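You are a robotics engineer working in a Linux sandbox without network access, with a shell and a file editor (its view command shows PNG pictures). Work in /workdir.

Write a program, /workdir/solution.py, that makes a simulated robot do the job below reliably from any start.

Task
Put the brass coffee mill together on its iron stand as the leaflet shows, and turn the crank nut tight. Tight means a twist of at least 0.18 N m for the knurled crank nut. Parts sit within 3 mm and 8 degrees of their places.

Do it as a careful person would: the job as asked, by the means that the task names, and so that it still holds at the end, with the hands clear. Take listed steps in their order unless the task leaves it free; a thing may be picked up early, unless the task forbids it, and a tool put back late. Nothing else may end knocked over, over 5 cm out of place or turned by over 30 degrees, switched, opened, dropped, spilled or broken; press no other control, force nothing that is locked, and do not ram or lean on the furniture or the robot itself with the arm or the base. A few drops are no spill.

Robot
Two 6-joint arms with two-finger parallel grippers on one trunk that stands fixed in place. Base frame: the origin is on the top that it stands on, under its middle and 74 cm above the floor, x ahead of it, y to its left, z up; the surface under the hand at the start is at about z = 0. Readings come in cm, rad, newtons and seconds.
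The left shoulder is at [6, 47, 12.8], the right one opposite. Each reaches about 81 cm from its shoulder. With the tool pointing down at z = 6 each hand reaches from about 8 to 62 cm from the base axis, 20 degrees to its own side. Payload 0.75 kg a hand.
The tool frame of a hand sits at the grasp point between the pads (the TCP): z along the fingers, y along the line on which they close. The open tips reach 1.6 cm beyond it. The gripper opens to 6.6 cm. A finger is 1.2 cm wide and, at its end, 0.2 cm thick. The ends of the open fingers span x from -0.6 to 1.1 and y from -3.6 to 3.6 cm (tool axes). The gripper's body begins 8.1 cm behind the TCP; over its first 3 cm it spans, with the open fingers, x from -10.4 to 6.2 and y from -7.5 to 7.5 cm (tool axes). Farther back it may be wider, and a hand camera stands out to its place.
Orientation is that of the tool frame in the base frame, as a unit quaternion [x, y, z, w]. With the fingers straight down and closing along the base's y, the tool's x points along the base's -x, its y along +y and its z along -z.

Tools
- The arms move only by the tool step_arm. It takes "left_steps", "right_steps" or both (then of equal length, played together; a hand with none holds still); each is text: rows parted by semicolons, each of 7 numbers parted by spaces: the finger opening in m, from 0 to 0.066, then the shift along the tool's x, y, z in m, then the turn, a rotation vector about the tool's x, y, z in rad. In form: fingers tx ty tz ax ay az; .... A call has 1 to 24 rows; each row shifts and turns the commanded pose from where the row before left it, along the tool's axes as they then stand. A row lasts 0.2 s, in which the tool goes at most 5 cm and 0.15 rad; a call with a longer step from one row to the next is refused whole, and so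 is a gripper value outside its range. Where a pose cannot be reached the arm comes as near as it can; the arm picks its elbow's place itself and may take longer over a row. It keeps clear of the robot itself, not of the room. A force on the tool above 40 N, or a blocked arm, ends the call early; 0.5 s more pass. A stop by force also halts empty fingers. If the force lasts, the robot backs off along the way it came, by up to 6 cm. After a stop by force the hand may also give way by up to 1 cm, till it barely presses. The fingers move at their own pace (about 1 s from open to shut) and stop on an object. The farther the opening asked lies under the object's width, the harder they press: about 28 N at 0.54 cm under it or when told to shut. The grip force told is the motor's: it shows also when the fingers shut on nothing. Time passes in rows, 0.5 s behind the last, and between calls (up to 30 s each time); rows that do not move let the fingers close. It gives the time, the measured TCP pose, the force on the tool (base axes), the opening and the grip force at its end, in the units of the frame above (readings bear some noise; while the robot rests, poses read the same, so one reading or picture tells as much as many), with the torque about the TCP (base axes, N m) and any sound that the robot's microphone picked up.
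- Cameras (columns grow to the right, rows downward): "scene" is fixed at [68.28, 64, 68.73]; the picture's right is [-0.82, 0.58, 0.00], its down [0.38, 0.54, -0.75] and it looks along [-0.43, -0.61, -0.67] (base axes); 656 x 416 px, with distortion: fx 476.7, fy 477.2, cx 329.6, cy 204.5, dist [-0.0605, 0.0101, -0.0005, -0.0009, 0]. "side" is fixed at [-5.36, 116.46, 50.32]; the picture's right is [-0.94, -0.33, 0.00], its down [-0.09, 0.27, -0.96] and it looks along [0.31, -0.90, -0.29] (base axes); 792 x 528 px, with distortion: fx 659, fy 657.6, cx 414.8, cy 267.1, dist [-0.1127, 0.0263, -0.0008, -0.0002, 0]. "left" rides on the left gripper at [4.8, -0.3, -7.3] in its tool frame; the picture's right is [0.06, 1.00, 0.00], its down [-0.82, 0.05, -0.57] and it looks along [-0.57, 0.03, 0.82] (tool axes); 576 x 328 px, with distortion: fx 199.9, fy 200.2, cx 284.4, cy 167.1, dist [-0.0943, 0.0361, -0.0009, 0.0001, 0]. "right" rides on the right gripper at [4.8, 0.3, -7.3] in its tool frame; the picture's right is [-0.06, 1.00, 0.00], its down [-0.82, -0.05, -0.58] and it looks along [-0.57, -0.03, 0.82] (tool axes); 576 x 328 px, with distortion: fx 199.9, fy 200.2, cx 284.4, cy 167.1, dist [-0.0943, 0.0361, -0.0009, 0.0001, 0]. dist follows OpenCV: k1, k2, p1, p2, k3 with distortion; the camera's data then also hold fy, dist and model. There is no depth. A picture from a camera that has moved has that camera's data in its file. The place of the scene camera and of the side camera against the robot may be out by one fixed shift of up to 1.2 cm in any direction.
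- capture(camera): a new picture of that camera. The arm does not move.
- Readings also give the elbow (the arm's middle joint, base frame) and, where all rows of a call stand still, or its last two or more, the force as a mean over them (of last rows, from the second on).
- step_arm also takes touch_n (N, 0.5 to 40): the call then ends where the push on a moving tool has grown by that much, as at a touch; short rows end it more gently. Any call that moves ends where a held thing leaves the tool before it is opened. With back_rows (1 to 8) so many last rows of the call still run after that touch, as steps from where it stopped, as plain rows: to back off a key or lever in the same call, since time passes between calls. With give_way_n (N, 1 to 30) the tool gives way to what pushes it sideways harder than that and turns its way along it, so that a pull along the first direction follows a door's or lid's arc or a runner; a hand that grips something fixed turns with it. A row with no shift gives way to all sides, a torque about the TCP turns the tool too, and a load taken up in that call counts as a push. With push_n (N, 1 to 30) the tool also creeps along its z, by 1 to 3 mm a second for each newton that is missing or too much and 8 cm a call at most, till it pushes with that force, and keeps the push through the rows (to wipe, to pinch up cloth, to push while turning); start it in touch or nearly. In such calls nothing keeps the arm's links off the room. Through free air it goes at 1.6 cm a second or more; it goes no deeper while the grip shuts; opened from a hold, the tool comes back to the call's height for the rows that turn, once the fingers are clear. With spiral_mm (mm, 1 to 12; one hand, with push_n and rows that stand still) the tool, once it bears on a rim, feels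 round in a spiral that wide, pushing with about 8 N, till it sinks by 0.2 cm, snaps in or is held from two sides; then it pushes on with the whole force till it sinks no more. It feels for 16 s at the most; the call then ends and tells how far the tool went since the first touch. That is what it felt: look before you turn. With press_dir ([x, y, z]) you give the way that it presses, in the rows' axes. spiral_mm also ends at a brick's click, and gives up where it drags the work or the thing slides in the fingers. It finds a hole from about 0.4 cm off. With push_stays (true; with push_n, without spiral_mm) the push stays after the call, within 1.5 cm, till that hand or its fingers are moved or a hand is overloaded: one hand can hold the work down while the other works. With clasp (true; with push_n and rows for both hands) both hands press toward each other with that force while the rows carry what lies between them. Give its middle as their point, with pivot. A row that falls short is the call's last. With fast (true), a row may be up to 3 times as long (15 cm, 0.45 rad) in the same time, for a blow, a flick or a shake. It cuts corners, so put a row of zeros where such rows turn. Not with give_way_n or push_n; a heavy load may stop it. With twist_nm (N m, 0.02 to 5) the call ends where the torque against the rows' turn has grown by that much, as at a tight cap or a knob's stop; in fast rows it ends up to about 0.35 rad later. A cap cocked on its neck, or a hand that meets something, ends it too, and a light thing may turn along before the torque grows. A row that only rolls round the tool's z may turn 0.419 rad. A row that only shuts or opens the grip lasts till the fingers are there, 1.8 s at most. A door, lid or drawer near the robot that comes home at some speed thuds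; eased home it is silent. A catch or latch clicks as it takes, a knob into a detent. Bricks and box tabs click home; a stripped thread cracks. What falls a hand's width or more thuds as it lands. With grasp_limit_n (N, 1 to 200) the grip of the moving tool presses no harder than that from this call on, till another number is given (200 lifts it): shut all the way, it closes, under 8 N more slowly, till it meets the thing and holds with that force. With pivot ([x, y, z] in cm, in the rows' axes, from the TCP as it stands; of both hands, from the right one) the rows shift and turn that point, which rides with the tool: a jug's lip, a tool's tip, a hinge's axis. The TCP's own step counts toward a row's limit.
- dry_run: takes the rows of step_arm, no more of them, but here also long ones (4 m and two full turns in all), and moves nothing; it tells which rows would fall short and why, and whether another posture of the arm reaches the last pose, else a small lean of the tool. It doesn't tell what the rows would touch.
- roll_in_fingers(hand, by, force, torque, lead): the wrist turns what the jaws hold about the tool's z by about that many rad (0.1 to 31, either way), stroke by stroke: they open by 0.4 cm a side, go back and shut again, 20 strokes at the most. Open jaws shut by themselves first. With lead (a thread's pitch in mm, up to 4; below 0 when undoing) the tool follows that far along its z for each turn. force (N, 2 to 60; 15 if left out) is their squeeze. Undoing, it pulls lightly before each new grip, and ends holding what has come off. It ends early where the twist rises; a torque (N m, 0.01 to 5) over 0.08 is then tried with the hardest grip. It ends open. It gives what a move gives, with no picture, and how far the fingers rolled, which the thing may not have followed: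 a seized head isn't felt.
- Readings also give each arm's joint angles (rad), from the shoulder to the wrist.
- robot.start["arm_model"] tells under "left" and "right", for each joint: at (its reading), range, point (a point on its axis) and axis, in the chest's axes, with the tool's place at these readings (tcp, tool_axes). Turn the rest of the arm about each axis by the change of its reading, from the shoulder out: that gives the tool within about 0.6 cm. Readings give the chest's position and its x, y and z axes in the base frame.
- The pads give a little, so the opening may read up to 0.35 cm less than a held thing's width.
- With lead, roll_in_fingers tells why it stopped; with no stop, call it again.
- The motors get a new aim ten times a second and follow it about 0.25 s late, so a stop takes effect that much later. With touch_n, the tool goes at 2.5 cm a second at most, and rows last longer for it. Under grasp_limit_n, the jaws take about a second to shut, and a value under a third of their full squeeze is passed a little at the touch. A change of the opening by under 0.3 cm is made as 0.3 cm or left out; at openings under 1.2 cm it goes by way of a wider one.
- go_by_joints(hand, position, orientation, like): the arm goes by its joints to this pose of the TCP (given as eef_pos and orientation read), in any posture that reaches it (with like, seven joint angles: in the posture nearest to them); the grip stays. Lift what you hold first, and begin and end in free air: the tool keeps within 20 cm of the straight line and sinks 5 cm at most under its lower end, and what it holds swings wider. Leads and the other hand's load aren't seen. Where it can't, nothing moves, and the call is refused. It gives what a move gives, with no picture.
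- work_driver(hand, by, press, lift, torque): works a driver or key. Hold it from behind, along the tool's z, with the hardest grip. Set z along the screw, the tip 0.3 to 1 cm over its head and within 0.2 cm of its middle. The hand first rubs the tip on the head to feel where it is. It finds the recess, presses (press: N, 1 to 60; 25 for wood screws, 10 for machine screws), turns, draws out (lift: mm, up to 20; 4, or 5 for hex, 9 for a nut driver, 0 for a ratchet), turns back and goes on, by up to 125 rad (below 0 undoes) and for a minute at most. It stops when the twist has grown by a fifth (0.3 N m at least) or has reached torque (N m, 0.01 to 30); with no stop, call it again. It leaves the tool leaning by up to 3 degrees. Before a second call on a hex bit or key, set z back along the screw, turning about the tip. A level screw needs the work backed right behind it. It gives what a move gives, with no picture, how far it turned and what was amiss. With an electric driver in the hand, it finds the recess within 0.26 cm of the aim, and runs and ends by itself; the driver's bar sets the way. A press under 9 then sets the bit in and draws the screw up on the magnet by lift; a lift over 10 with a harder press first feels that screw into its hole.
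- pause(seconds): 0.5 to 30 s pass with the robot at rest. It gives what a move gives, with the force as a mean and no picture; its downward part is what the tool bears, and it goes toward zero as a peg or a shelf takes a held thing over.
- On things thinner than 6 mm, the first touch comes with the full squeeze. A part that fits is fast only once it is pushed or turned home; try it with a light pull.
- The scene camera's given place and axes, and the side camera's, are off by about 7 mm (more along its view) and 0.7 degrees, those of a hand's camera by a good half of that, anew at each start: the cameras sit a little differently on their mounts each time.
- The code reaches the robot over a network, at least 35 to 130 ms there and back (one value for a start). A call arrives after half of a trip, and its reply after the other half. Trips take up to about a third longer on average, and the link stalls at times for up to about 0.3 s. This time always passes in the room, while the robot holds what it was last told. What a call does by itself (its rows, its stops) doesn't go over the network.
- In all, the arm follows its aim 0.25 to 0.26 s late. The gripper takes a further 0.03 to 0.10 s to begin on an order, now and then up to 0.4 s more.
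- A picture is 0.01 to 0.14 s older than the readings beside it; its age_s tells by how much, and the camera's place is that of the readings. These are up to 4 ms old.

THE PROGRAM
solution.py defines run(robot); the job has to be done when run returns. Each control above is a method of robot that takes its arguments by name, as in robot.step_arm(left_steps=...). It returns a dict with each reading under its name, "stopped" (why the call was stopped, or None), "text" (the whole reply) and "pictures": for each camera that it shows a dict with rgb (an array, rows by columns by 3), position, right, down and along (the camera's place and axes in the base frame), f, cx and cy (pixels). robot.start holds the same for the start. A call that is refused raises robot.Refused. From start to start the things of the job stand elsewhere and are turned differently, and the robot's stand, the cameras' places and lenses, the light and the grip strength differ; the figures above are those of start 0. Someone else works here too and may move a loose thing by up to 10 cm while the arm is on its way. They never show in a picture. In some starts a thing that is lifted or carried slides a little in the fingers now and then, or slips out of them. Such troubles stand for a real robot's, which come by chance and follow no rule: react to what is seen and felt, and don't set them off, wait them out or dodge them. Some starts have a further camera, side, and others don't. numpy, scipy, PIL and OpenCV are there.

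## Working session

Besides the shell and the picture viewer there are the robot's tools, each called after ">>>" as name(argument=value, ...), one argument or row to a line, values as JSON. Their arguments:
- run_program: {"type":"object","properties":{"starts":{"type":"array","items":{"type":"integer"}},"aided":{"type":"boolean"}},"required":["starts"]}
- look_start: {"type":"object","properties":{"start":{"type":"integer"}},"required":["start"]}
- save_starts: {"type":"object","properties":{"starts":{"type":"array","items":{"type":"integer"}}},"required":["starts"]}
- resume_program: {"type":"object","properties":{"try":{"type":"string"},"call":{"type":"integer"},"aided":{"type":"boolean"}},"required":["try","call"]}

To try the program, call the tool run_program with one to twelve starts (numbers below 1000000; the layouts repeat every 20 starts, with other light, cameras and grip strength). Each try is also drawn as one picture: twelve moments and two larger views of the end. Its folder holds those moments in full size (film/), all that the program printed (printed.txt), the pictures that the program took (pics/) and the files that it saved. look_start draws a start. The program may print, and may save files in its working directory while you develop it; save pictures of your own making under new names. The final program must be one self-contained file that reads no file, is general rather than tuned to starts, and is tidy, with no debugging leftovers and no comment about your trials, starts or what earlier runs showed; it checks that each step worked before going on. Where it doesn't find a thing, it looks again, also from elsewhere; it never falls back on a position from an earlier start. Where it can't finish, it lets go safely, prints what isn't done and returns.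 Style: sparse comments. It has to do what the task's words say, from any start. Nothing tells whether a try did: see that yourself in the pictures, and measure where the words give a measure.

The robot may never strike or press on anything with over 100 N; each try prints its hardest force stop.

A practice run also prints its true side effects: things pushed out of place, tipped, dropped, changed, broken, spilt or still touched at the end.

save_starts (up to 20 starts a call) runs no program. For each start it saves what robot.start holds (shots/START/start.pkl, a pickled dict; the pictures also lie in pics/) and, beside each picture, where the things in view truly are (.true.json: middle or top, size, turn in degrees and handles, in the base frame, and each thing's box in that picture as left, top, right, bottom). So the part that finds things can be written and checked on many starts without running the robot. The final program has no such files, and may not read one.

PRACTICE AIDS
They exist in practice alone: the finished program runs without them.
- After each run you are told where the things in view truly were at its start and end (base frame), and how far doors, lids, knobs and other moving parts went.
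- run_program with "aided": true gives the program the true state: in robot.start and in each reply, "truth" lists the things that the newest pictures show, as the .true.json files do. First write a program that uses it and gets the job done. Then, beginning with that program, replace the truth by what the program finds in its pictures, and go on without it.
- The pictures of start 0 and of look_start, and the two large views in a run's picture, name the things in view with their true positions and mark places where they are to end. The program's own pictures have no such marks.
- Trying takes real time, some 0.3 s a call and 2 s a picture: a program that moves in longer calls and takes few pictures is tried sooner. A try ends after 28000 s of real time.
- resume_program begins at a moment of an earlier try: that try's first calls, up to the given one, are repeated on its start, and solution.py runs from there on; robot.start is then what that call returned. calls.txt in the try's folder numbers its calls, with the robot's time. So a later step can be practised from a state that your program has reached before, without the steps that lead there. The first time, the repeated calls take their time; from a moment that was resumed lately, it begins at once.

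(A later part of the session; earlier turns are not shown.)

```bash
cd /workdir && ls -la . src dev && wc -l src/*.py && cat src/a_geom.py src/b_shapes.py src/b_sizes.py
```

```text
.:
total 72
drwxr-xr-x  9 agent agent  4096 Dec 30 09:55 .
drwxr-xr-x 22 root  root   4096 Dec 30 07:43 ..
drwxr-xr-x  2 agent agent  4096 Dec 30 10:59 __pycache__
drwxr-xr-x  2 agent agent  4096 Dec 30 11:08 dev
-rwxr-xr-x  1 agent agent   122 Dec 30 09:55 mk.sh
drwxr-xr-x  2 agent agent  4096 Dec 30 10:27 pics
drwxr-xr-x 25 agent agent  4096 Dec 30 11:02 runs
drwxr-xr-x 22 agent agent  4096 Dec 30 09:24 shots
-rw-r--r--  1 agent agent 30089 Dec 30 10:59 solution.py
drwxr-xr-x  2 agent agent  4096 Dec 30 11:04 src
drwxr-xr-x  3 agent agent  4096 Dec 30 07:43 start0

dev:
total 197416
drwxr-xr-x 2 agent agent      4096 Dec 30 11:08 .
drwxr-xr-x 9 agent agent      4096 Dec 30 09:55 ..
-rw-r--r-- 1 agent agent      6635 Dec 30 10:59 ba.py
-rw-r--r-- 1 agent agent      1059 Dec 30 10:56 ba2.py
-rw-r--r-- 1 agent agent       595 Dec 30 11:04 det1.py
-rw-r--r-- 1 agent agent   1194769 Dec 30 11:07 det_a.pkl
-rw-r--r-- 1 agent agent   1337545 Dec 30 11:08 det_b.pkl
-rw-r--r-- 1 agent agent      2605 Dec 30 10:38 devlib.py
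-rw-r--r-- 1 agent agent       923 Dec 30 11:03 env.py
-rw-r--r-- 1 agent agent      5858 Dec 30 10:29 exp1.py
-rw-r--r-- 1 agent agent      8801 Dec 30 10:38 exp2.py
-rw-r--r-- 1 agent agent       731 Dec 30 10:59 exp3.py
-rw-r--r-- 1 agent agent 127548523 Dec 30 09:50 fv.pkl
-rw-r--r-- 1 agent agent  71856792 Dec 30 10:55 items.pkl
-rw-r--r-- 1 agent agent      1368 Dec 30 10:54 items.py
-rw-r--r-- 1 agent agent       757 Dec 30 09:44 kin0.py
-rw-r--r-- 1 agent agent     46903 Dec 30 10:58 layouts.pkl
-rw-r--r-- 1 agent agent      1679 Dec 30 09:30 lib0.py
-rw-r--r-- 1 agent agent      2440 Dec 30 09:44 lib1.py
-rw-r--r-- 1 agent agent     20958 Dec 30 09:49 obs5.pkl
-rw-r--r-- 1 agent agent       408 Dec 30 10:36 ovs.py
-rw-r--r-- 1 agent agent       795 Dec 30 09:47 plot.py
-rw-r--r-- 1 agent agent      1067 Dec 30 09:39 prof.py
-rw-r--r-- 1 agent agent       379 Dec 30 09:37 sheet.py
-rw-r--r-- 1 agent agent      1022 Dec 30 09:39 t1.py
-rw-r--r-- 1 agent agent      1142 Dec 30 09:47 t2.py
-rw-r--r-- 1 agent agent      1970 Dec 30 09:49 t3.py
-rw-r--r-- 1 agent agent      1939 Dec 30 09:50 t4.py
-rw-r--r-- 1 agent agent       642 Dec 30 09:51 t5.py
-rw-r--r-- 1 agent agent      3012 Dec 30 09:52 t6.py
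-rw-r--r-- 1 agent agent       809 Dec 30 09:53 t7.py
-rw-r--r-- 1 agent agent      8276 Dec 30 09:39 vis0.py

src:
total 52
drwxr-xr-x 2 agent agent 4096 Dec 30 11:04 .
drwxr-xr-x 9 agent agent 4096 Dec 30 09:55 ..
-rw-r--r-- 1 agent agent 1973 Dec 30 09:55 a_geom.py
-rw-r--r-- 1 agent agent 5249 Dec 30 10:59 b_shapes.py
-rw-r--r-- 1 agent agent 2120 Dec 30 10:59 b_sizes.py
-rw-r--r-- 1 agent agent 7653 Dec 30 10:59 c_vision.py
-rw-r--r-- 1 agent agent 4560 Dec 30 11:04 c_wdetect.py
-rw-r--r-- 1 agent agent 7185 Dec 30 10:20 d_arm.py
-rw-r--r-- 1 agent agent 2573 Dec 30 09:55 e_map.py
   92 src/a_geom.py
  102 src/b_shapes.py
   26 src/b_sizes.py
  146 src/c_vision.py
   89 src/c_wdetect.py
  166 src/d_arm.py
   53 src/e_map.py
  674 total
"""Assembles the brass coffee mill on its stand and tightens the crank nut. Lengths are in cm."""
import itertools

import cv2
import numpy as np
from scipy.optimize import linear_sum_assignment
from scipy.spatial.transform import Rotation

rng = np.random.default_rng(0)
UP = np.array([0.0, 0.0, 1.0])
DEG = np.pi / 180


class Trouble(Exception):
    """A step did not work out."""


# ---------------------------------------------------------------- geometry

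def unit(v):
    return v / (np.linalg.norm(v, axis=-1, keepdims=True) + 1e-12)


def norm(v):
    return float(np.linalg.norm(v))


def wrap(a, period=2 * np.pi):
    return (a + period / 2) % period - period / 2


def rot(v):
    return cv2.Rodrigues(np.array(v, float))[0]


def rotvec(R):
    return Rotation.from_matrix(R).as_rotvec()


def rot_y(a):
    c, s = np.cos(a), np.sin(a)
    return np.array([[c, 0, s], [0, 1, 0], [-s, 0, c]])


def rot_z(a):
    c, s = np.cos(a), np.sin(a)
    return np.array([[c, -s, 0], [s, c, 0], [0, 0, 1]])


def pose(p=(0, 0, 0), R=np.eye(3)):
    T = np.eye(4)
    T[:3, :3], T[:3, 3] = R, p
    return T


def inv(T):
    return pose(-T[:3, :3].T @ T[:3, 3], T[:3, :3].T)


def apply(T, P):
    return np.asarray(P, float) @ T[:3, :3].T + T[:3, 3]


def raised(T, dz):
    return pose((0, 0, dz)) @ T


def nudged(T, d):
    """T shifted by d[:3] and turned about its own origin by d[3:]."""
    return pose(T[:3, 3] + d[:3], rot(d[3:]) @ T[:3, :3])


def swing(a, b):
    """The shortest rotation that takes direction a to direction b."""
    k = np.cross(a, b)
    return rot(unit(k) * np.arctan2(norm(k), np.dot(a, b)))


def tilt(T):
    return float(np.arccos(np.clip(T[2, 2], -1, 1)))


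def heading(T):
    R = swing(T[:3, 2], UP) @ T[:3, :3]
    return float(np.arctan2(R[1, 0], R[0, 0]))


def attitude(yaw, lean):
    """Tool axes with the fingers down, leaning out towards yaw, and closing on a level line."""
    return rot_z(yaw) @ rot_y(np.pi - lean)


# ---------------------------------------------------------------- shapes

class Lathe:
    """A solid of revolution about an upright axis; outline is (radius, height), anticlockwise."""

    def __init__(self, outline, at=(0, 0, 0), brass=True):
        self.outline, self.at, self.brass = outline, np.array(at, float), brass
        self.a = np.array(outline, float)
        self.e = np.roll(self.a, -1, 0) - self.a
        self.n = unit(self.e[:, ::-1] * [1, -1])

    def moved(self, dz):
        return Lathe(self.outline, self.at + dz * UP, self.brass)

    def hits(self, eye, D):
        """For each ray eye + t D and each face, the least t at which they meet."""
        c, a, e, n = eye - self.at, self.a, self.e, self.n
        w = (n * a).sum(1)
        u0, u1, k = w - n[:, 1] * c[2], -n[:, 1] * D[:, 2:], n[:, 0] ** 2
        A = k * (D[:, :2] ** 2).sum(1)[:, None] - u1 * u1
        B = k * (D[:, :2] @ c[:2])[:, None] - u0 * u1
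        disc = B * B - A * (k * (c[:2] @ c[:2]) - u0 * u0)
        out = np.full(A.shape, np.inf)
        with np.errstate(all='ignore'):
            for sign in (1, -1):
                t = (sign * np.sqrt(np.maximum(disc, 0)) - B) / A
                r, z = np.hypot(c[0] + t * D[:, :1], c[1] + t * D[:, 1:2]), c[2] + t * D[:, 2:]
                f = ((r - a[:, 0]) * e[:, 0] + (z - a[:, 1]) * e[:, 1]) / (e * e).sum(1)
                on = (f >= 0) & (f <= 1) & (t > 0) & (np.abs(r * n[:, 0] + z * n[:, 1] - w) < 1e-3)
                out = np.where(on & (t < out), t, out)
        return out

    def lines(self, eye, density):
        """Points on outlines and creases as seen from the eye, their tangents, and which are outlines."""
        c = eye - self.at
        far, towards = np.hypot(c[0], c[1]) + 1e-9, np.arctan2(c[1], c[0])
        for (r, z), e, n1, n2 in zip(self.a, self.e, np.roll(self.n, 1, 0), self.n):
            step = np.hypot(far, c[2] - z) / density
            if r > 0:
                phi = np.linspace(0, 2 * np.pi, max(12, int(2 * np.pi * r / step)), endpoint=False)
                f1, f2 = (n[0] * (far * np.cos(phi) - r) + n[1] * (c[2] - z) > 0 for n in (n1, n2))
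                outline = (f1 != f2) & (n1[0] * n2[1] > n1[1] * n2[0])
                keep = outline | (f1 & f2 & (n1 @ n2 < 0.6))
                cos, sin = np.cos(phi[keep] + towards), np.sin(phi[keep] + towards)
                yield np.c_[r * cos, r * sin, z + 0 * cos] + self.at, np.c_[-sin, cos, 0 * cos], outline[keep]
            if n2[0] > 0.02 and abs(r - n2[1] * (c[2] - z) / n2[0]) < far:
                half = np.arccos((r - n2[1] * (c[2] - z) / n2[0]) / far)
                count = max(1, round(norm(e) / step))
                f = (np.arange(count) + 0.5) / count
                for phi in (towards + half, towards - half):
                    out = np.array([np.cos(phi), np.sin(phi)])
                    yield (np.c_[np.outer(r + f * e[0], out), z + f * e[1]] + self.at,
                           np.tile(unit(np.r_[e[0] * out, e[1]]), (count, 1)), np.ones(count, bool))


class Box:
    def __init__(self, low, high, brass=True):
        self.low, self.high, self.brass = np.array(low, float), np.array(high, float), brass

    def moved(self, dz):
        return Box(self.low + dz * UP, self.high + dz * UP, self.brass)

    def hits(self, eye, D):
        a, b = (self.low - eye) / (D + 1e-12), (self.high - eye) / (D + 1e-12)
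        near, far = np.minimum(a, b).max(1), np.maximum(a, b).min(1)
        return np.where((near < far)[:, None], np.c_[near, far], np.inf)

    def lines(self, eye, density):
        ends = np.array([self.low, self.high])
        facing = np.array([eye < self.low, eye > self.high])
        for axis, s1, s2 in itertools.product(range(3), (0, 1), (0, 1)):
            i, j = (axis + 1) % 3, (axis + 2) % 3
            if facing[s1, i] or facing[s2, j]:
                count = max(1, round(np.ptp(ends[:, axis]) * density / norm(eye - ends.mean(0))))
                P = np.zeros((count, 3))
                P[:, i], P[:, j] = ends[s1, i], ends[s2, j]
                P[:, axis] = np.linspace(*ends[:, axis], 2 * count + 1)[1::2]
                yield P, np.tile(np.eye(3)[axis], (count, 1)), np.full(count, facing[s1, i] != facing[s2, j])


class Shape:
    def __init__(self, *solids):
        self.solids = solids

    def hits(self, eye, P):
        return np.hstack([solid.hits(eye, P - eye) for solid in self.solids])

    def first_hit(self, eye, P):
        """How far along the way from the eye to each point the shape is first met."""
        return self.hits(eye, P).min(1)

    def edges(self, eye, density):
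        """Visible edge points, their tangents and weights, and which of them bound brass."""
        lines = [(*line, np.full(len(line[0]), solid.brass)) for solid in self.solids
                 for line in solid.lines(eye, density)]
        P, tangent, outline, brass = (np.concatenate(column) for column in zip(*lines))
        gap = (self.hits(eye, P) - 1) * np.linalg.norm(P - eye, axis=1)[:, None]
        visible = gap.min(1) > -0.12
        outer = outline & ~((gap > 0.25) & np.isfinite(gap)).any(1)
        return P[visible], tangent[visible], (0.4 + 0.3 * outline + 0.3 * outer)[visible], (brass & outer)[visible]


# Each part's origin is the middle of its foot; the crank's is that of its hub, with its bar along x.
SHAPES = {
    'stand': Shape(Lathe([(0, 0), (5.5, 0), (5.5, 1.1), (5.2, 1.4), (3.5, 1.4), (3.2, 3.6), (2.8, 3.6), (2.65, 3.3),
                          (2.65, 1.4), (0, 1.4)], brass=False)),
    'cup': Shape(Lathe([(0, 0), (2.45, 0), (2.55, 0.1), (2.55, 4.8), (2.34, 4.8), (2.34, 0.3), (0, 0.3)])),
    'housing': Shape(Lathe([(1.95, 0), (2.08, 0), (2.25, 0.3), (2.25, 0.8), (2.55, 0.8), (2.55, 2.6), (2.3, 2.6),
                            (2.3, 1.6), (1.95, 1)]),
                     Lathe([(0.55, 0), (1.2, 0), (1.2, 1.2), (0.65, 1.2), (0.55, 0.95)])),
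    'spindle': Shape(Lathe([(0, 0), (0.45, 0), (0.45, 1), (1.4, 1), (1.4, 1.2), (0.7, 3.07), (0.5, 3.07), (0.5, 12),
                            (0.39, 12), (0.39, 12.85), (0.29, 12.85), (0.29, 13.7), (0, 13.7)], brass=False)),
    'ring': Shape(Lathe([(1.5, 0), (2.12, 0), (2.2, 0.1), (2.2, 2.23), (2.1, 2.4), (1.7, 2.4)], brass=False)),
    'barrel': Shape(Lathe([(2.31, 0), (2.55, 0), (2.55, 7), (2.31, 7)])),
    'bearing': Shape(Lathe([(1.9, 0), (2.1, 0), (2.25, 0.3), (2.25, 0.6), (2.55, 0.6), (2.55, 1), (1.9, 1)]),
                     Lathe([(0.53, 0), (0.9, 0), (0.9, 2.6), (0.78, 2.8), (0.53, 2.8)])),
    'cover': Shape(Lathe([(1, 0), (2.55, 0), (2.55, 0.8), (2.39, 1.15), (1.98, 1.45), (1.15, 1.7), (0.95, 1.7)])),
    'crank': Shape(Lathe([(0, 0), (1.06, 0), (1.06, 0.95), (0, 0.95)]), Box((0.9, -0.57, 0), (7.75, 0.57, 0.32)),
                   Box((-0.36, -0.36, 0.94), (0.36, 0.36, 0.96), brass=False),
                   Lathe([(0, 0.32), (0.64, 0.32), (0.98, 0.9), (0.98, 2.65), (0.6, 3.3), (0, 3.3)], (7.27, 0, 0))),
    'nut': Shape(Lathe([(0, 0), (0.9, 0), (0.9, 0.3), (1.3, 0.3), (1.3, 1.25), (0.9, 1.55), (0.45, 1.75), (0, 1.8)])),
}

# A finger's outline as its camera sees it, in the tool frame with the jaws shut, and the rest of what it hides.
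FINGER = np.array([(1.88, 2.57, -3.76), (0.86, 0.04, 1.63), (-0.11, -0.01, 1.5), (-2.6, 0.7, -5.07)])
FINGER_SHADE = np.array([(2.6, 4.5, -4.6), (-3.2, 1.0, -6.5), (-1.0, 6.0, -6.5)])
```

```bash
cd /workdir && cat src/c_vision.py src/c_wdetect.py
```

```text
# ---------------------------------------------------------------- vision

class View:
    """A picture with its lens data; T is the camera's pose."""

    def __init__(self, pic):
        self.img = pic['rgb'].astype(np.float32)
        u, _, vt = np.linalg.svd(np.column_stack([pic['right'], pic['down'], pic['along']]))
        self.T = pose(pic['position'], u @ vt)
        self.f = np.array([pic['f'], pic.get('fy', pic['f'])], float)
        self.c = np.array([pic['cx'], pic['cy']], float)
        self.dist = np.array(pic.get('dist', np.zeros(5)), float)
        self.size = np.array(self.img.shape[1::-1])
        self.hidden = np.zeros(self.img.shape[:2], np.float32)

    def project(self, P):
        q = (P - self.T[:3, 3]) @ self.T[:3, :3]
        z = np.maximum(q[..., 2], 1e-2)
        x, y = q[..., 0] / z, q[..., 1] / z
        r2 = np.minimum(x * x + y * y, 5.0)
        k1, k2, p1, p2, k3 = self.dist
        g = 1 + r2 * (k1 + r2 * (k2 + r2 * k3))
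        return np.stack([x * g + 2 * p1 * x * y + p2 * (r2 + 2 * x * x),
                         y * g + p1 * (r2 + 2 * y * y) + 2 * p2 * x * y], -1) * self.f + self.c

    def rays(self, uv):
        K = np.array([[self.f[0], 0, self.c[0]], [0, self.f[1], self.c[1]], [0, 0, 1]])
        n = cv2.undistortPointsIter(np.array(uv, float).reshape(-1, 1, 2), K, self.dist, None, None, (3, 20, 1e-6))
        return unit(np.c_[n.reshape(-1, 2), np.ones(len(n))]) @ self.T[:3, :3].T

    def at(self, img, uv):
        uv = np.asarray(uv, np.float32)
        grid = uv.reshape(-1, uv.shape[-2], 2)
        out = cv2.remap(img, grid, None, cv2.INTER_LINEAR, borderMode=cv2.BORDER_REPLICATE)
        return out.reshape(uv.shape[:-1] + img.shape[2:])

    def shows(self, uv, behind_fingers=True):
        inside = ((uv > 2) & (uv < self.size - 3)).all(-1)
        return inside & (self.at(self.hidden, uv) < 0.5) if behind_fingers else inside

    def mask_fingers(self, tool, width):
        for side in (-1, 1):
            outline = np.vstack([FINGER_SHADE[0], FINGER, FINGER_SHADE[1:]]) * [1, side, 1] + [0, side * width / 2, 0]
            fine = np.vstack([np.linspace(a, b, 8) for a, b in zip(outline, np.roll(outline, -1, 0))])
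            cv2.fillPoly(self.hidden, [np.rint(self.project(apply(tool, fine))).astype(np.int32)], 1.0)
        self.hidden = cv2.dilate(self.hidden, np.ones((5, 5), np.uint8))


class Fit:
    """A shape's pose in one picture, with its information matrix and the share of its edges found."""

    def __init__(self, T, info, score, seen):
        self.T, self.info, self.score, self.seen = T, info, score, seen


def tint(rgb):
    return (rgb[..., 0] - rgb[..., 2]) / (rgb[..., 0] + rgb[..., 2] + 20)


def edge_strength(view, uv, normal, brass, reach):
    """Strength and likelihood of an edge along each normal, every half pixel from -reach to reach."""
    s = np.arange(-reach - 1, reach + 1.01, 0.5)
    line = uv[:, None] + normal[:, None] * s[:, None]
    along = (normal[:, ::-1] * [1, -1])[:, None]
    before, on, after = (view.at(view.img, line + k * along) for k in (-1.2, 0, 1.2))
    I = (before + on + after) / 3
    across = np.linalg.norm(I[:, 3:-1] - I[:, 1:-3], axis=2)
    sideways = np.linalg.norm((after - before)[:, 2:-2], axis=2)
    gain = 10 / np.sqrt(I[:, 2:-2].mean(2) + 10)
    clean, light, colour = np.maximum(across - 0.5 * sideways, 0) * gain, I ** np.float32(1.3), tint(I)
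    shadow = brass[:, None] * np.maximum(1 - np.abs(colour[:, 4:] - colour[:, :-4]) / 0.16, 0)
    return np.linalg.norm(light[:, 3:-1] - light[:, 1:-3], axis=2), clean / (clean + 15) * (1 - 0.65 * shadow)


def fit(view, shape, T, spread, others=(), held=False, tries=1500):
    """Fits a shape's edges to a picture. spread is a root of the covariance of the guess T."""
    spread = np.diag(spread) if np.ndim(spread) == 1 else spread
    prior = np.linalg.inv(spread @ spread.T)
    moved = np.zeros(6)
    reach = None
    for last in (0, 0, 0, 0, 1):
        eye = view.T[:3, 3]
        P, tangent, weight, brass = shape.edges(apply(inv(T), eye), view.f[0] / (3.0 if reach is None else 2.0))
        P, tangent = apply(T, P), tangent @ T[:3, :3].T
        uv = view.project(P)
        ok = view.shows(uv, not held) if len(P) else np.zeros(0, bool)
        for other, where in others:
            ok[ok] = other.first_hit(apply(inv(where), eye), apply(inv(where), P[ok])) > 0.98
        if ok.sum() < 12:
            return Fit(T, np.zeros((6, 6)), 0.0, 0)
        P, tangent, weight, uv = P[ok], tangent[ok], weight[ok], uv[ok]
        normal = unit(view.project(P + 0.01 * tangent) - uv)[:, ::-1] * [1, -1]
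        J = np.stack([((view.project(P + 0.01 * e) - uv) * normal).sum(1) * 100 for e in np.eye(3)], 1)
        J = np.c_[J, np.cross(P - T[:3, 3], J)]
        sway = np.sqrt(((J @ spread) ** 2).sum(1).mean())
        reach = int(np.clip(2.5 * sway + 2, 3, 30)) if reach is None else max(2, reach // 3)
        strength, likely = edge_strength(view, uv, normal, brass[ok], reach)
        d = np.zeros(6)
        if reach > 2:
            offsets = np.arange(len(P)) * likely.shape[1]
            scale = min(1.0, reach / (2.5 * sway))
            for level in range(4):
                guesses = d + rng.normal(size=(tries, 6)) @ spread.T * scale * 0.55 ** level
                guesses[0] = d
                table = cv2.GaussianBlur(likely, (0, 1), max(0.5, reach / 4 * 0.55 ** level)) * weight[:, None]
                index = np.clip(2 * (guesses @ J.T + reach) + 0.5, 0, likely.shape[1] - 1).astype(np.int32)
                cost = (((guesses + moved) @ prior) * (guesses + moved)).sum(1)
                d = guesses[(table.take(index + offsets).sum(1) / weight.sum() - 0.003 * cost).argmax()]
        a, b, c = strength[:, :-2], strength[:, 1:-1], strength[:, 2:]
        peak = (b > a) & (b >= c)
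        place = (np.arange(1, b.shape[1] + 1) + peak * 0.5 * (a - c) / np.minimum(a - 2 * b + c, -1e-6)) / 2 - reach
        for width in (1.5, 1.0, 0.7, 0.7, 0.55, 0.55):
            p = peak * likely[:, 1:-1] ** 2 * np.exp(-0.5 * ((place - (J @ d)[:, None]) / width) ** 2)
            total = p.sum(1) + 1e-9
            w = weight * total / (total + 0.08)
            info = (J * w[:, None]).T @ J
            d = np.linalg.solve(info + prior, J.T @ (w * (p * place).sum(1) / total) - prior @ moved)
        moved += d
        T = nudged(T, d)
        if reach == 2 and np.abs(J @ d).max() < 0.7:
            break
    result = Fit(T, info, w.sum() / weight.sum(), weight.sum())
    result.uv, result.w = uv + normal * (J @ d)[:, None], w / weight  # DEV
    return result


def find_fingers(views, width):
    """Shift of the fingers from where the camera's given mount puts them; views are in the tool frame."""
    P, tangent = [], []
    for side in (-1, 1):
        corners = FINGER * [1, side, 1] + [0, side * width / 2, 0]
        for a, b, n in zip(corners, corners[1:], (24, 6, 24)):
            P.append(np.linspace(a, b, n + 2)[1:-1])
            tangent.append(np.tile(unit(a - b) * side, (n, 1)))
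    P, tangent = np.vstack(P), np.vstack(tangent)
    view, light = views[0], np.mean([np.sqrt(v.img.max(2)) for v in views], 0)
    normal = unit(view.project(P + 0.01 * tangent) - view.project(P))[:, ::-1] * [1, -1]
    shift = np.zeros(3)
    for spread, gap in ((0.5, 4), (0.2, 2.5), (0.08, 1.5), (0.03, 0.8), (0.012, 0.6)):
        guesses = shift + rng.normal(size=(2000, 3)) * spread
        uv = view.project(P + guesses[:, None])
        contrast = np.clip(view.at(light, uv + normal * gap) - view.at(light, uv - normal * gap), -3, 6).mean(1)
        shift = guesses[contrast.argmax()]
    return shift


BOARD_TOP = 1.2
# The radius of the dark blob that a part makes on the table, and the height of that blob's middle.
BLOBS = {'stand': (5.5, 1.5), 'cup': (2.5, 2.4), 'housing': (2.5, 1.4), 'spindle': (1.3, 1.5), 'ring': (2.5, 1.2),
         'barrel': (2.5, 3.5), 'bearing': (2.5, 1.1), 'cover': (2.5, 0.7), 'crank': (1.3, 1.7), 'nut': (1.3, 0.9)}


def table_grid(step, z):
    X, Y = np.meshgrid(np.arange(-4, 62, step), np.arange(-50, 50, step))
    return np.dstack([X, Y, np.full(X.shape, z)])


def on_plane(view, uv, z):
    eye, ray = view.T[:3, 3], view.rays(uv)[0]
    return eye + ray * (z - eye[2]) / ray[2]


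def steeply_seen(view, P, limit=2.1):
    eye = view.T[:3, 3]
    return view.shows(view.project(P)) & (np.linalg.norm(P - eye, axis=-1) < limit * (eye[2] - P[..., 2]))


def whiteness(rgb):
    """1 on the board, -1 on the wooden table, 0 on anything dark."""
    return np.clip((0.19 - tint(rgb)) / 0.05, -1, 1) * (rgb[..., 2] > 55)


def dark_blobs(view, radius):
    """Pixels where something of about this radius lies on the table. Brass and iron are dark in blue."""
    P = table_grid(radius / 4, 2.2)
    uv, valid = view.project(P), steeply_seen(view, P).astype(np.float32)
    dark = -np.log(view.at(view.img, uv)[..., 2] + 25) * valid
    inner, outer = (cv2.GaussianBlur(dark, (0, 0), s) / (cv2.GaussianBlur(valid, (0, 0), s) + 1e-6) for s in (2.4, 5))
    contrast = (inner - outer) * valid
    return uv[(contrast > 0.13) & (contrast >= cv2.dilate(contrast, np.ones((7, 7))))]


def likeness(view, name, found):
    """How well a fit's edges and the colours within and around it agree with the named part."""
    if found.seen == 0:
        return 0.0
    eye, shape = view.T[:3, 3], SHAPES[name]
    uv = view.project(apply(found.T, shape.edges(apply(inv(found.T), eye), 60)[0]))
    low, high, margin = uv.min(0), uv.max(0), 0.2 * np.ptp(uv, axis=0).min()
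    grid = np.dstack(np.meshgrid(*np.linspace(low - margin, high + margin, 28).T))
    inside = np.isfinite(shape.first_hit(*(apply(inv(found.T), p) for p in (eye, eye + view.rays(grid))))).reshape(28, 28)
    around = cv2.dilate(inside.astype(np.uint8), np.ones((5, 5))) > inside
    shown, rgb = view.shows(grid), view.at(view.img, grid)
    if not (inside & shown).any() or not (around & shown).any():
        return 0.0
    dark = np.clip((105 - rgb[..., 2]) / 40, 0, 1)
    found.features = (found.score, found.seen, shown[inside].mean(), dark[inside & shown].mean(), dark[around & shown].mean(), np.median(tint(rgb)[inside & shown]), np.median(rgb[inside & shown].mean(1)))  # DEV
    return found.score


def guesses(view, name, uv):
    """Poses in which the named part could lie at this pixel: level, or slanting off the board's edge."""
    height = BLOBS[name][1]
    middle = on_plane(view, uv, BOARD_TOP + height)
    angles = np.arange(24) * np.pi / 12
    circle = np.c_[np.cos(angles), np.sin(angles), 0 * angles]
    if name == 'crank':
        bars = view.project(middle - 1.5 * UP - circle[:, None] * np.linspace(2.5, 7.5, 8)[:, None])
        best = np.argsort(view.at(view.img, bars)[..., 2].mean(1))[:2]
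        return [pose(middle - height * UP - 7.27 * circle[i], rot_z(angles[i])) for i in best]
    ring = view.project(middle - height * UP + circle * (BLOBS[name][0] + 2))
    white = whiteness(view.at(view.img, ring)) * view.shows(ring)
    found = [pose(on_plane(view, uv, height + BOARD_TOP * (white.mean() > -0.2)) - height * UP)]
    if name != 'spindle' and (white > 0.5).sum() > 2 and (white < -0.5).sum() > 4:
        R = rot(np.cross(unit((white - white.mean()) @ circle), UP) * min(0.42, 1.2 / BLOBS[name][0]))
        found.append(pose(on_plane(view, uv, height + 0.8) - height * R[:, 2], R))
    return found


def detect(view, names):
    """Fits of the named parts to the dark blobs of a picture."""
    found = []
    for radius in {BLOBS[name][0] for name in names}:
        for uv, name in itertools.product(dark_blobs(view, radius), names):
            for T in guesses(view, name, uv) if BLOBS[name][0] == radius else []:
                ray = unit(T[:3, 3] - view.T[:3, 3])
                spread = np.diag([0.18 * radius] * 3 + [0.05 + 0.15 * tilt(T)] * 2 + [0.1 if name == 'crank' else 1e-3])
                spread[:3, :3] += np.outer(ray, ray) * 1.0
                match = fit(view, SHAPES[name], T, spread, tries=600)
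                match.name, match.view, match.likeness = name, view, likeness(view, name, match)
                if match.likeness > 0.3:
                    found.append(match)
    return found
```

```bash
cd /workdir && cat src/d_arm.py src/e_map.py
```

```text
# ---------------------------------------------------------------- arm

UPPER, FORE, HAND, KINK = 30.594, 30.0, 19.97, 0.1974
Q_LOW = np.array([-2.9, -1.6, 0.5, -2.0, 0.3, -2.9])
Q_HIGH = np.array([2.9, 1.17, 2.75, 2.0, 2.12, 2.9])
STIFFNESS = np.array([43, 265, 227, 10.4, 37, 10.4])  # N m / rad
SLACK = np.array([5, 8, 10, 2, 2, 3]) * 1e-3  # how far friction lets each joint trail
# Doubt about the joints' zeros, their sag under gravity and the turn of the camera on its mount.
FLAW_SD = np.array([0.02, 0.02, 0.025, 0.05, 0.04, 0.05, 0.02, 0.02, 0.015, 0.008, 0.008, 0.008])


def chain(shoulder, q):
    """The tool's pose, and a point and the direction of each joint's axis."""
    A = rot_z(q[0])
    F = A @ rot_y(q[1] + q[2])
    G = F @ rot_z(q[3])
    R = G @ rot_y(q[4]) @ rot_z(q[5])
    elbow = shoulder + A @ rot_y(q[1] + KINK)[:, 2] * UPPER
    wrist = elbow + F[:, 2] * FORE
    return (pose(wrist + R[:, 2] * HAND, R), np.array([shoulder, shoulder, elbow, wrist, wrist, wrist]),
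            np.array([UP, A[:, 1], A[:, 1], F[:, 2], G[:, 1], R[:, 2]]))


def solve(shoulder, T):
    """Joint angles for a tool pose, elbow up; the arm is stretched out where the pose is too far."""
    w = T[:3, 3] - T[:3, 2] * HAND - shoulder
    d = np.clip(norm(w), 2.0, UPPER + FORE)
    turn, slope = np.arctan2(w[1], w[0]), np.arctan2(np.hypot(w[0], w[1]), w[2])
    a = slope - np.arccos(min(1, (UPPER ** 2 + d * d - FORE ** 2) / (2 * UPPER * d)))
    b = slope + np.arccos(min(1, (FORE ** 2 + d * d - UPPER ** 2) / (2 * FORE * d)))
    M = (rot_z(turn) @ rot_y(b)).T @ T[:3, :3]
    return np.array([turn, a - KINK, b - a + KINK, np.arctan2(M[1, 2], M[0, 2]),
                     np.arccos(np.clip(M[2, 2], -1, 1)), np.arctan2(M[2, 1], -M[2, 0])])


def flaw_basis(q):
    """How the joints' true angles depend on the arm's flaws."""
    B = np.eye(6, 9)
    B[1, 6] = (UPPER * np.sin(q[1] + KINK) + FORE * np.sin(q[1] + q[2])) / 50
    B[2, 7] = np.sin(q[1] + q[2])
    B[4, 8] = np.sin(q[1] + q[2] + q[4])
    return B


class Arm:
    def __init__(self, robot, side):
        self.robot, self.side = robot, side
        start = robot.start
        self.shoulder = np.array(start['arm_model'][side]['point'][1]) + start['chest position']
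        self.flaws = np.zeros(12)
        self.read(start)
        self.aim, self.lag, self.way = self.q.copy(), np.zeros(6), np.zeros(6)
        self.opening = min(self.width, 6.6)
        self.mount = inv(self.reading) @ View(start['pictures'][side]).T

    def read(self, reply):
        self.reply = reply
        R = Rotation.from_quat(reply[self.side + '_orientation']).as_matrix()
        self.reading = pose(reply[self.side + '_eef_pos'], R)
        self.q = solve(self.shoulder, self.reading)
        self.width = reply[self.side + '_width']

    def true_chain(self, q):
        return chain(self.shoulder, q + flaw_basis(q) @ self.flaws[:9])

    @property
    def tool(self):
        return self.true_chain(self.q)[0]

    def camera(self, q):
        """The camera's pose, turned on its mount about the grasp point, where the fingers fix it."""
        return self.true_chain(q)[0] @ pose(R=rot(self.flaws[9:])) @ self.mount

    def jacobian(self, q, point):
        _, points, axes = self.true_chain(q)
        return np.vstack([np.cross(axes, point - points).T, axes.T])

    def joints(self, T):
        true = solve(self.shoulder, T)
        q = true - flaw_basis(true) @ self.flaws[:9]
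        return true - flaw_basis(q) @ self.flaws[:9]

    def reaches(self, T):
        q = self.joints(T)
        return bool(((q > Q_LOW) & (q < Q_HIGH)).all()) and q[2] + flaw_basis(q)[2] @ self.flaws[:9] > 0.4

    def play(self, aims, **options):
        """Sends the arm through these joint aims, one row each; says whether it ran through."""
        rows = []
        for aim in aims:
            a, b = (chain(self.shoulder, q)[0] for q in (self.aim, aim))
            step = inv(a) @ b
            turn = rotvec(step[:3, :3])
            n = int(max(norm(step[:3, 3]) / 4.8, norm(turn) / 0.145)) + 1
            for i in range(n):
                rows.append(np.r_[self.opening / 100, rot(-turn * i / n) @ step[:3, 3] / n / 100, turn / n])
            self.aim = np.array(aim)
        for k in range(0, len(rows), 24):
            text = '; '.join(' '.join('%.7f' % v for v in row) for row in rows[k:k + 24])
            self.read(self.robot.step_arm(**{self.side + '_steps': text}, **options))
            if self.reply['stopped']:
                self.resync()
                return False
        return True

    def resync(self):
        self.aim, self.lag, self.way = self.q.copy(), np.zeros(6), np.zeros(6)

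    def follow(self, path, free=True):
        """Moves through these joint angles, leading each joint by as much as it trails."""
        aims, last = [], self.q
        for q in path:
            way = np.where(np.abs(q - last) > 6e-4, np.sign(q - last), self.way)
            self.lag = self.lag + (way - self.way) * SLACK
            self.way, last = way, q
            aims.append(q + self.lag)
        done = self.play(aims)
        if done and free:
            self.lag = self.aim - self.q
            if np.abs(self.lag).max() > 0.08:
                self.resync()
                return False
        return done

    def line(self, T, step=2.0):
        """Joint angles along the straight way to T."""
        now = self.tool
        d = np.r_[T[:3, 3] - now[:3, 3], rotvec(T[:3, :3] @ now[:3, :3].T)]
        n = int(max(norm(d[:3]) / step, norm(d[3:]) / (0.04 * step))) + 1
        return [self.joints(nudged(now, d * (i + 1) / n)) for i in range(n)]

    def wrist_step(self, q, point, shift):
        """The change of the light wrist joints that shifts a point of the tool sideways."""
        J = self.jacobian(q, apply(self.true_chain(q)[0], point))[[0, 1, 5], 3:]
        return np.r_[0, 0, 0, np.linalg.solve(J.T @ J + 1e-3 * np.eye(3), J.T @ np.r_[shift[:2], 0])]

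    def settle(self, T, point=(0, 0, 0), within=0.05, height=0.12):
        """Brings a point of the tool to where it lies in the pose T."""
        for _ in range(7):
            now = self.tool
            miss = apply(T, point) - apply(now, point)
            skew = norm(rotvec(T[:3, :3] @ now[:3, :3].T))
            if abs(miss[2]) > height or norm(miss[:2]) > 0.3 or skew > 1.2 * DEG:
                self.follow(self.line(T, 1.5))
            elif norm(miss[:2]) > within:
                self.follow([self.q + self.wrist_step(self.q, point, miss)])
            else:
                break
        return norm(apply(T, point) - apply(self.tool, point))

    def jaws(self, opening, **options):
        self.opening = float(np.clip(opening, 0, 6.6))
        return self.play([self.aim], **options)

    def look(self):
        view = View(self.robot.capture(camera=self.side)['pictures'][self.side])
        view.arm, view.q, view.T = self, self.q.copy(), self.camera(self.q)
        view.mask_fingers(self.tool, self.width)
        return view

    def find_mount(self, views):
        for view in views:
            view.T = self.mount
        self.mount = pose(-find_fingers(views, self.width)) @ self.mount


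# ---------------------------------------------------------------- map

class Spot:
    """A resting pose of a part, refined by every sighting until the part is moved."""

    def __init__(self, T, floor=None):
        self.T, self.floor = T, floor


class Survey:
    """Estimates the parts' poses together with the flaws of both arms from all sightings."""

    NOISE = np.diag([0.12, 0.12, 0.12, 0.009, 0.009, 0.009]) ** 2

    def __init__(self, arms):
        self.arms, self.sightings = arms, []

    def add(self, view, found, spot):
        info = np.linalg.inv(np.linalg.inv(found.info / 4 + 1e-3 * np.eye(6)) + self.NOISE)
        self.sightings.append((view.arm, view.q, inv(view.T) @ found.T, info, spot))

    def update(self):
        spots = list({id(s[4]): s[4] for s in self.sightings}.values())
        column = {id(spot): 24 + 6 * i for i, spot in enumerate(spots)}
        for _ in range(3):
            H, g = np.eye(24 + 6 * len(spots)) * 1e-3, np.zeros(24 + 6 * len(spots))
            H[:24, :24] += np.diag(np.tile(FLAW_SD, 2) ** -2)
            g[:24] -= np.concatenate([arm.flaws / FLAW_SD ** 2 for arm in self.arms])
            for arm, q, seen, info, spot in self.sightings:
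                T, tool = arm.camera(q) @ seen, arm.true_chain(q)[0]
                miss = np.r_[spot.T[:3, 3] - T[:3, 3], np.cross(T[:3, 2], spot.T[:3, 2])]
                level = np.eye(6)
                level[3:, 3:] -= np.outer(T[:3, 2], T[:3, 2])
                mount = np.vstack([np.cross(tool[:3, :3].T, T[:3, 3] - tool[:3, 3]).T, tool[:3, :3]])
                J = level @ np.hstack([arm.jacobian(q, T[:3, 3]) @ flaw_basis(q), mount, -np.eye(6)])
                index = np.r_[12 * self.arms.index(arm) + np.arange(12), column[id(spot)] + np.arange(6)]
                W = info / (1 + miss @ info @ miss / 12)
                H[np.ix_(index, index)] += J.T @ W @ J
                g[index] += J.T @ W @ miss
            for spot in spots:
                if spot.floor is not None:
                    index = column[id(spot)] + np.arange(2, 5)
                    weight = np.array([0.03, 0.002, 0.002]) ** -2
                    H[index, index] += weight
                    g[index] += weight * np.r_[spot.floor - spot.T[2, 3], np.cross(spot.T[:3, 2], UP)[:2]]
            self.covariance = np.linalg.inv(H)
            d = self.covariance @ g
            for i, arm in enumerate(self.arms):
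                arm.flaws = arm.flaws + d[12 * i:12 * i + 12]
            for spot in spots:
                spot.T = nudged(spot.T, d[column[id(spot)]:][:6])
```

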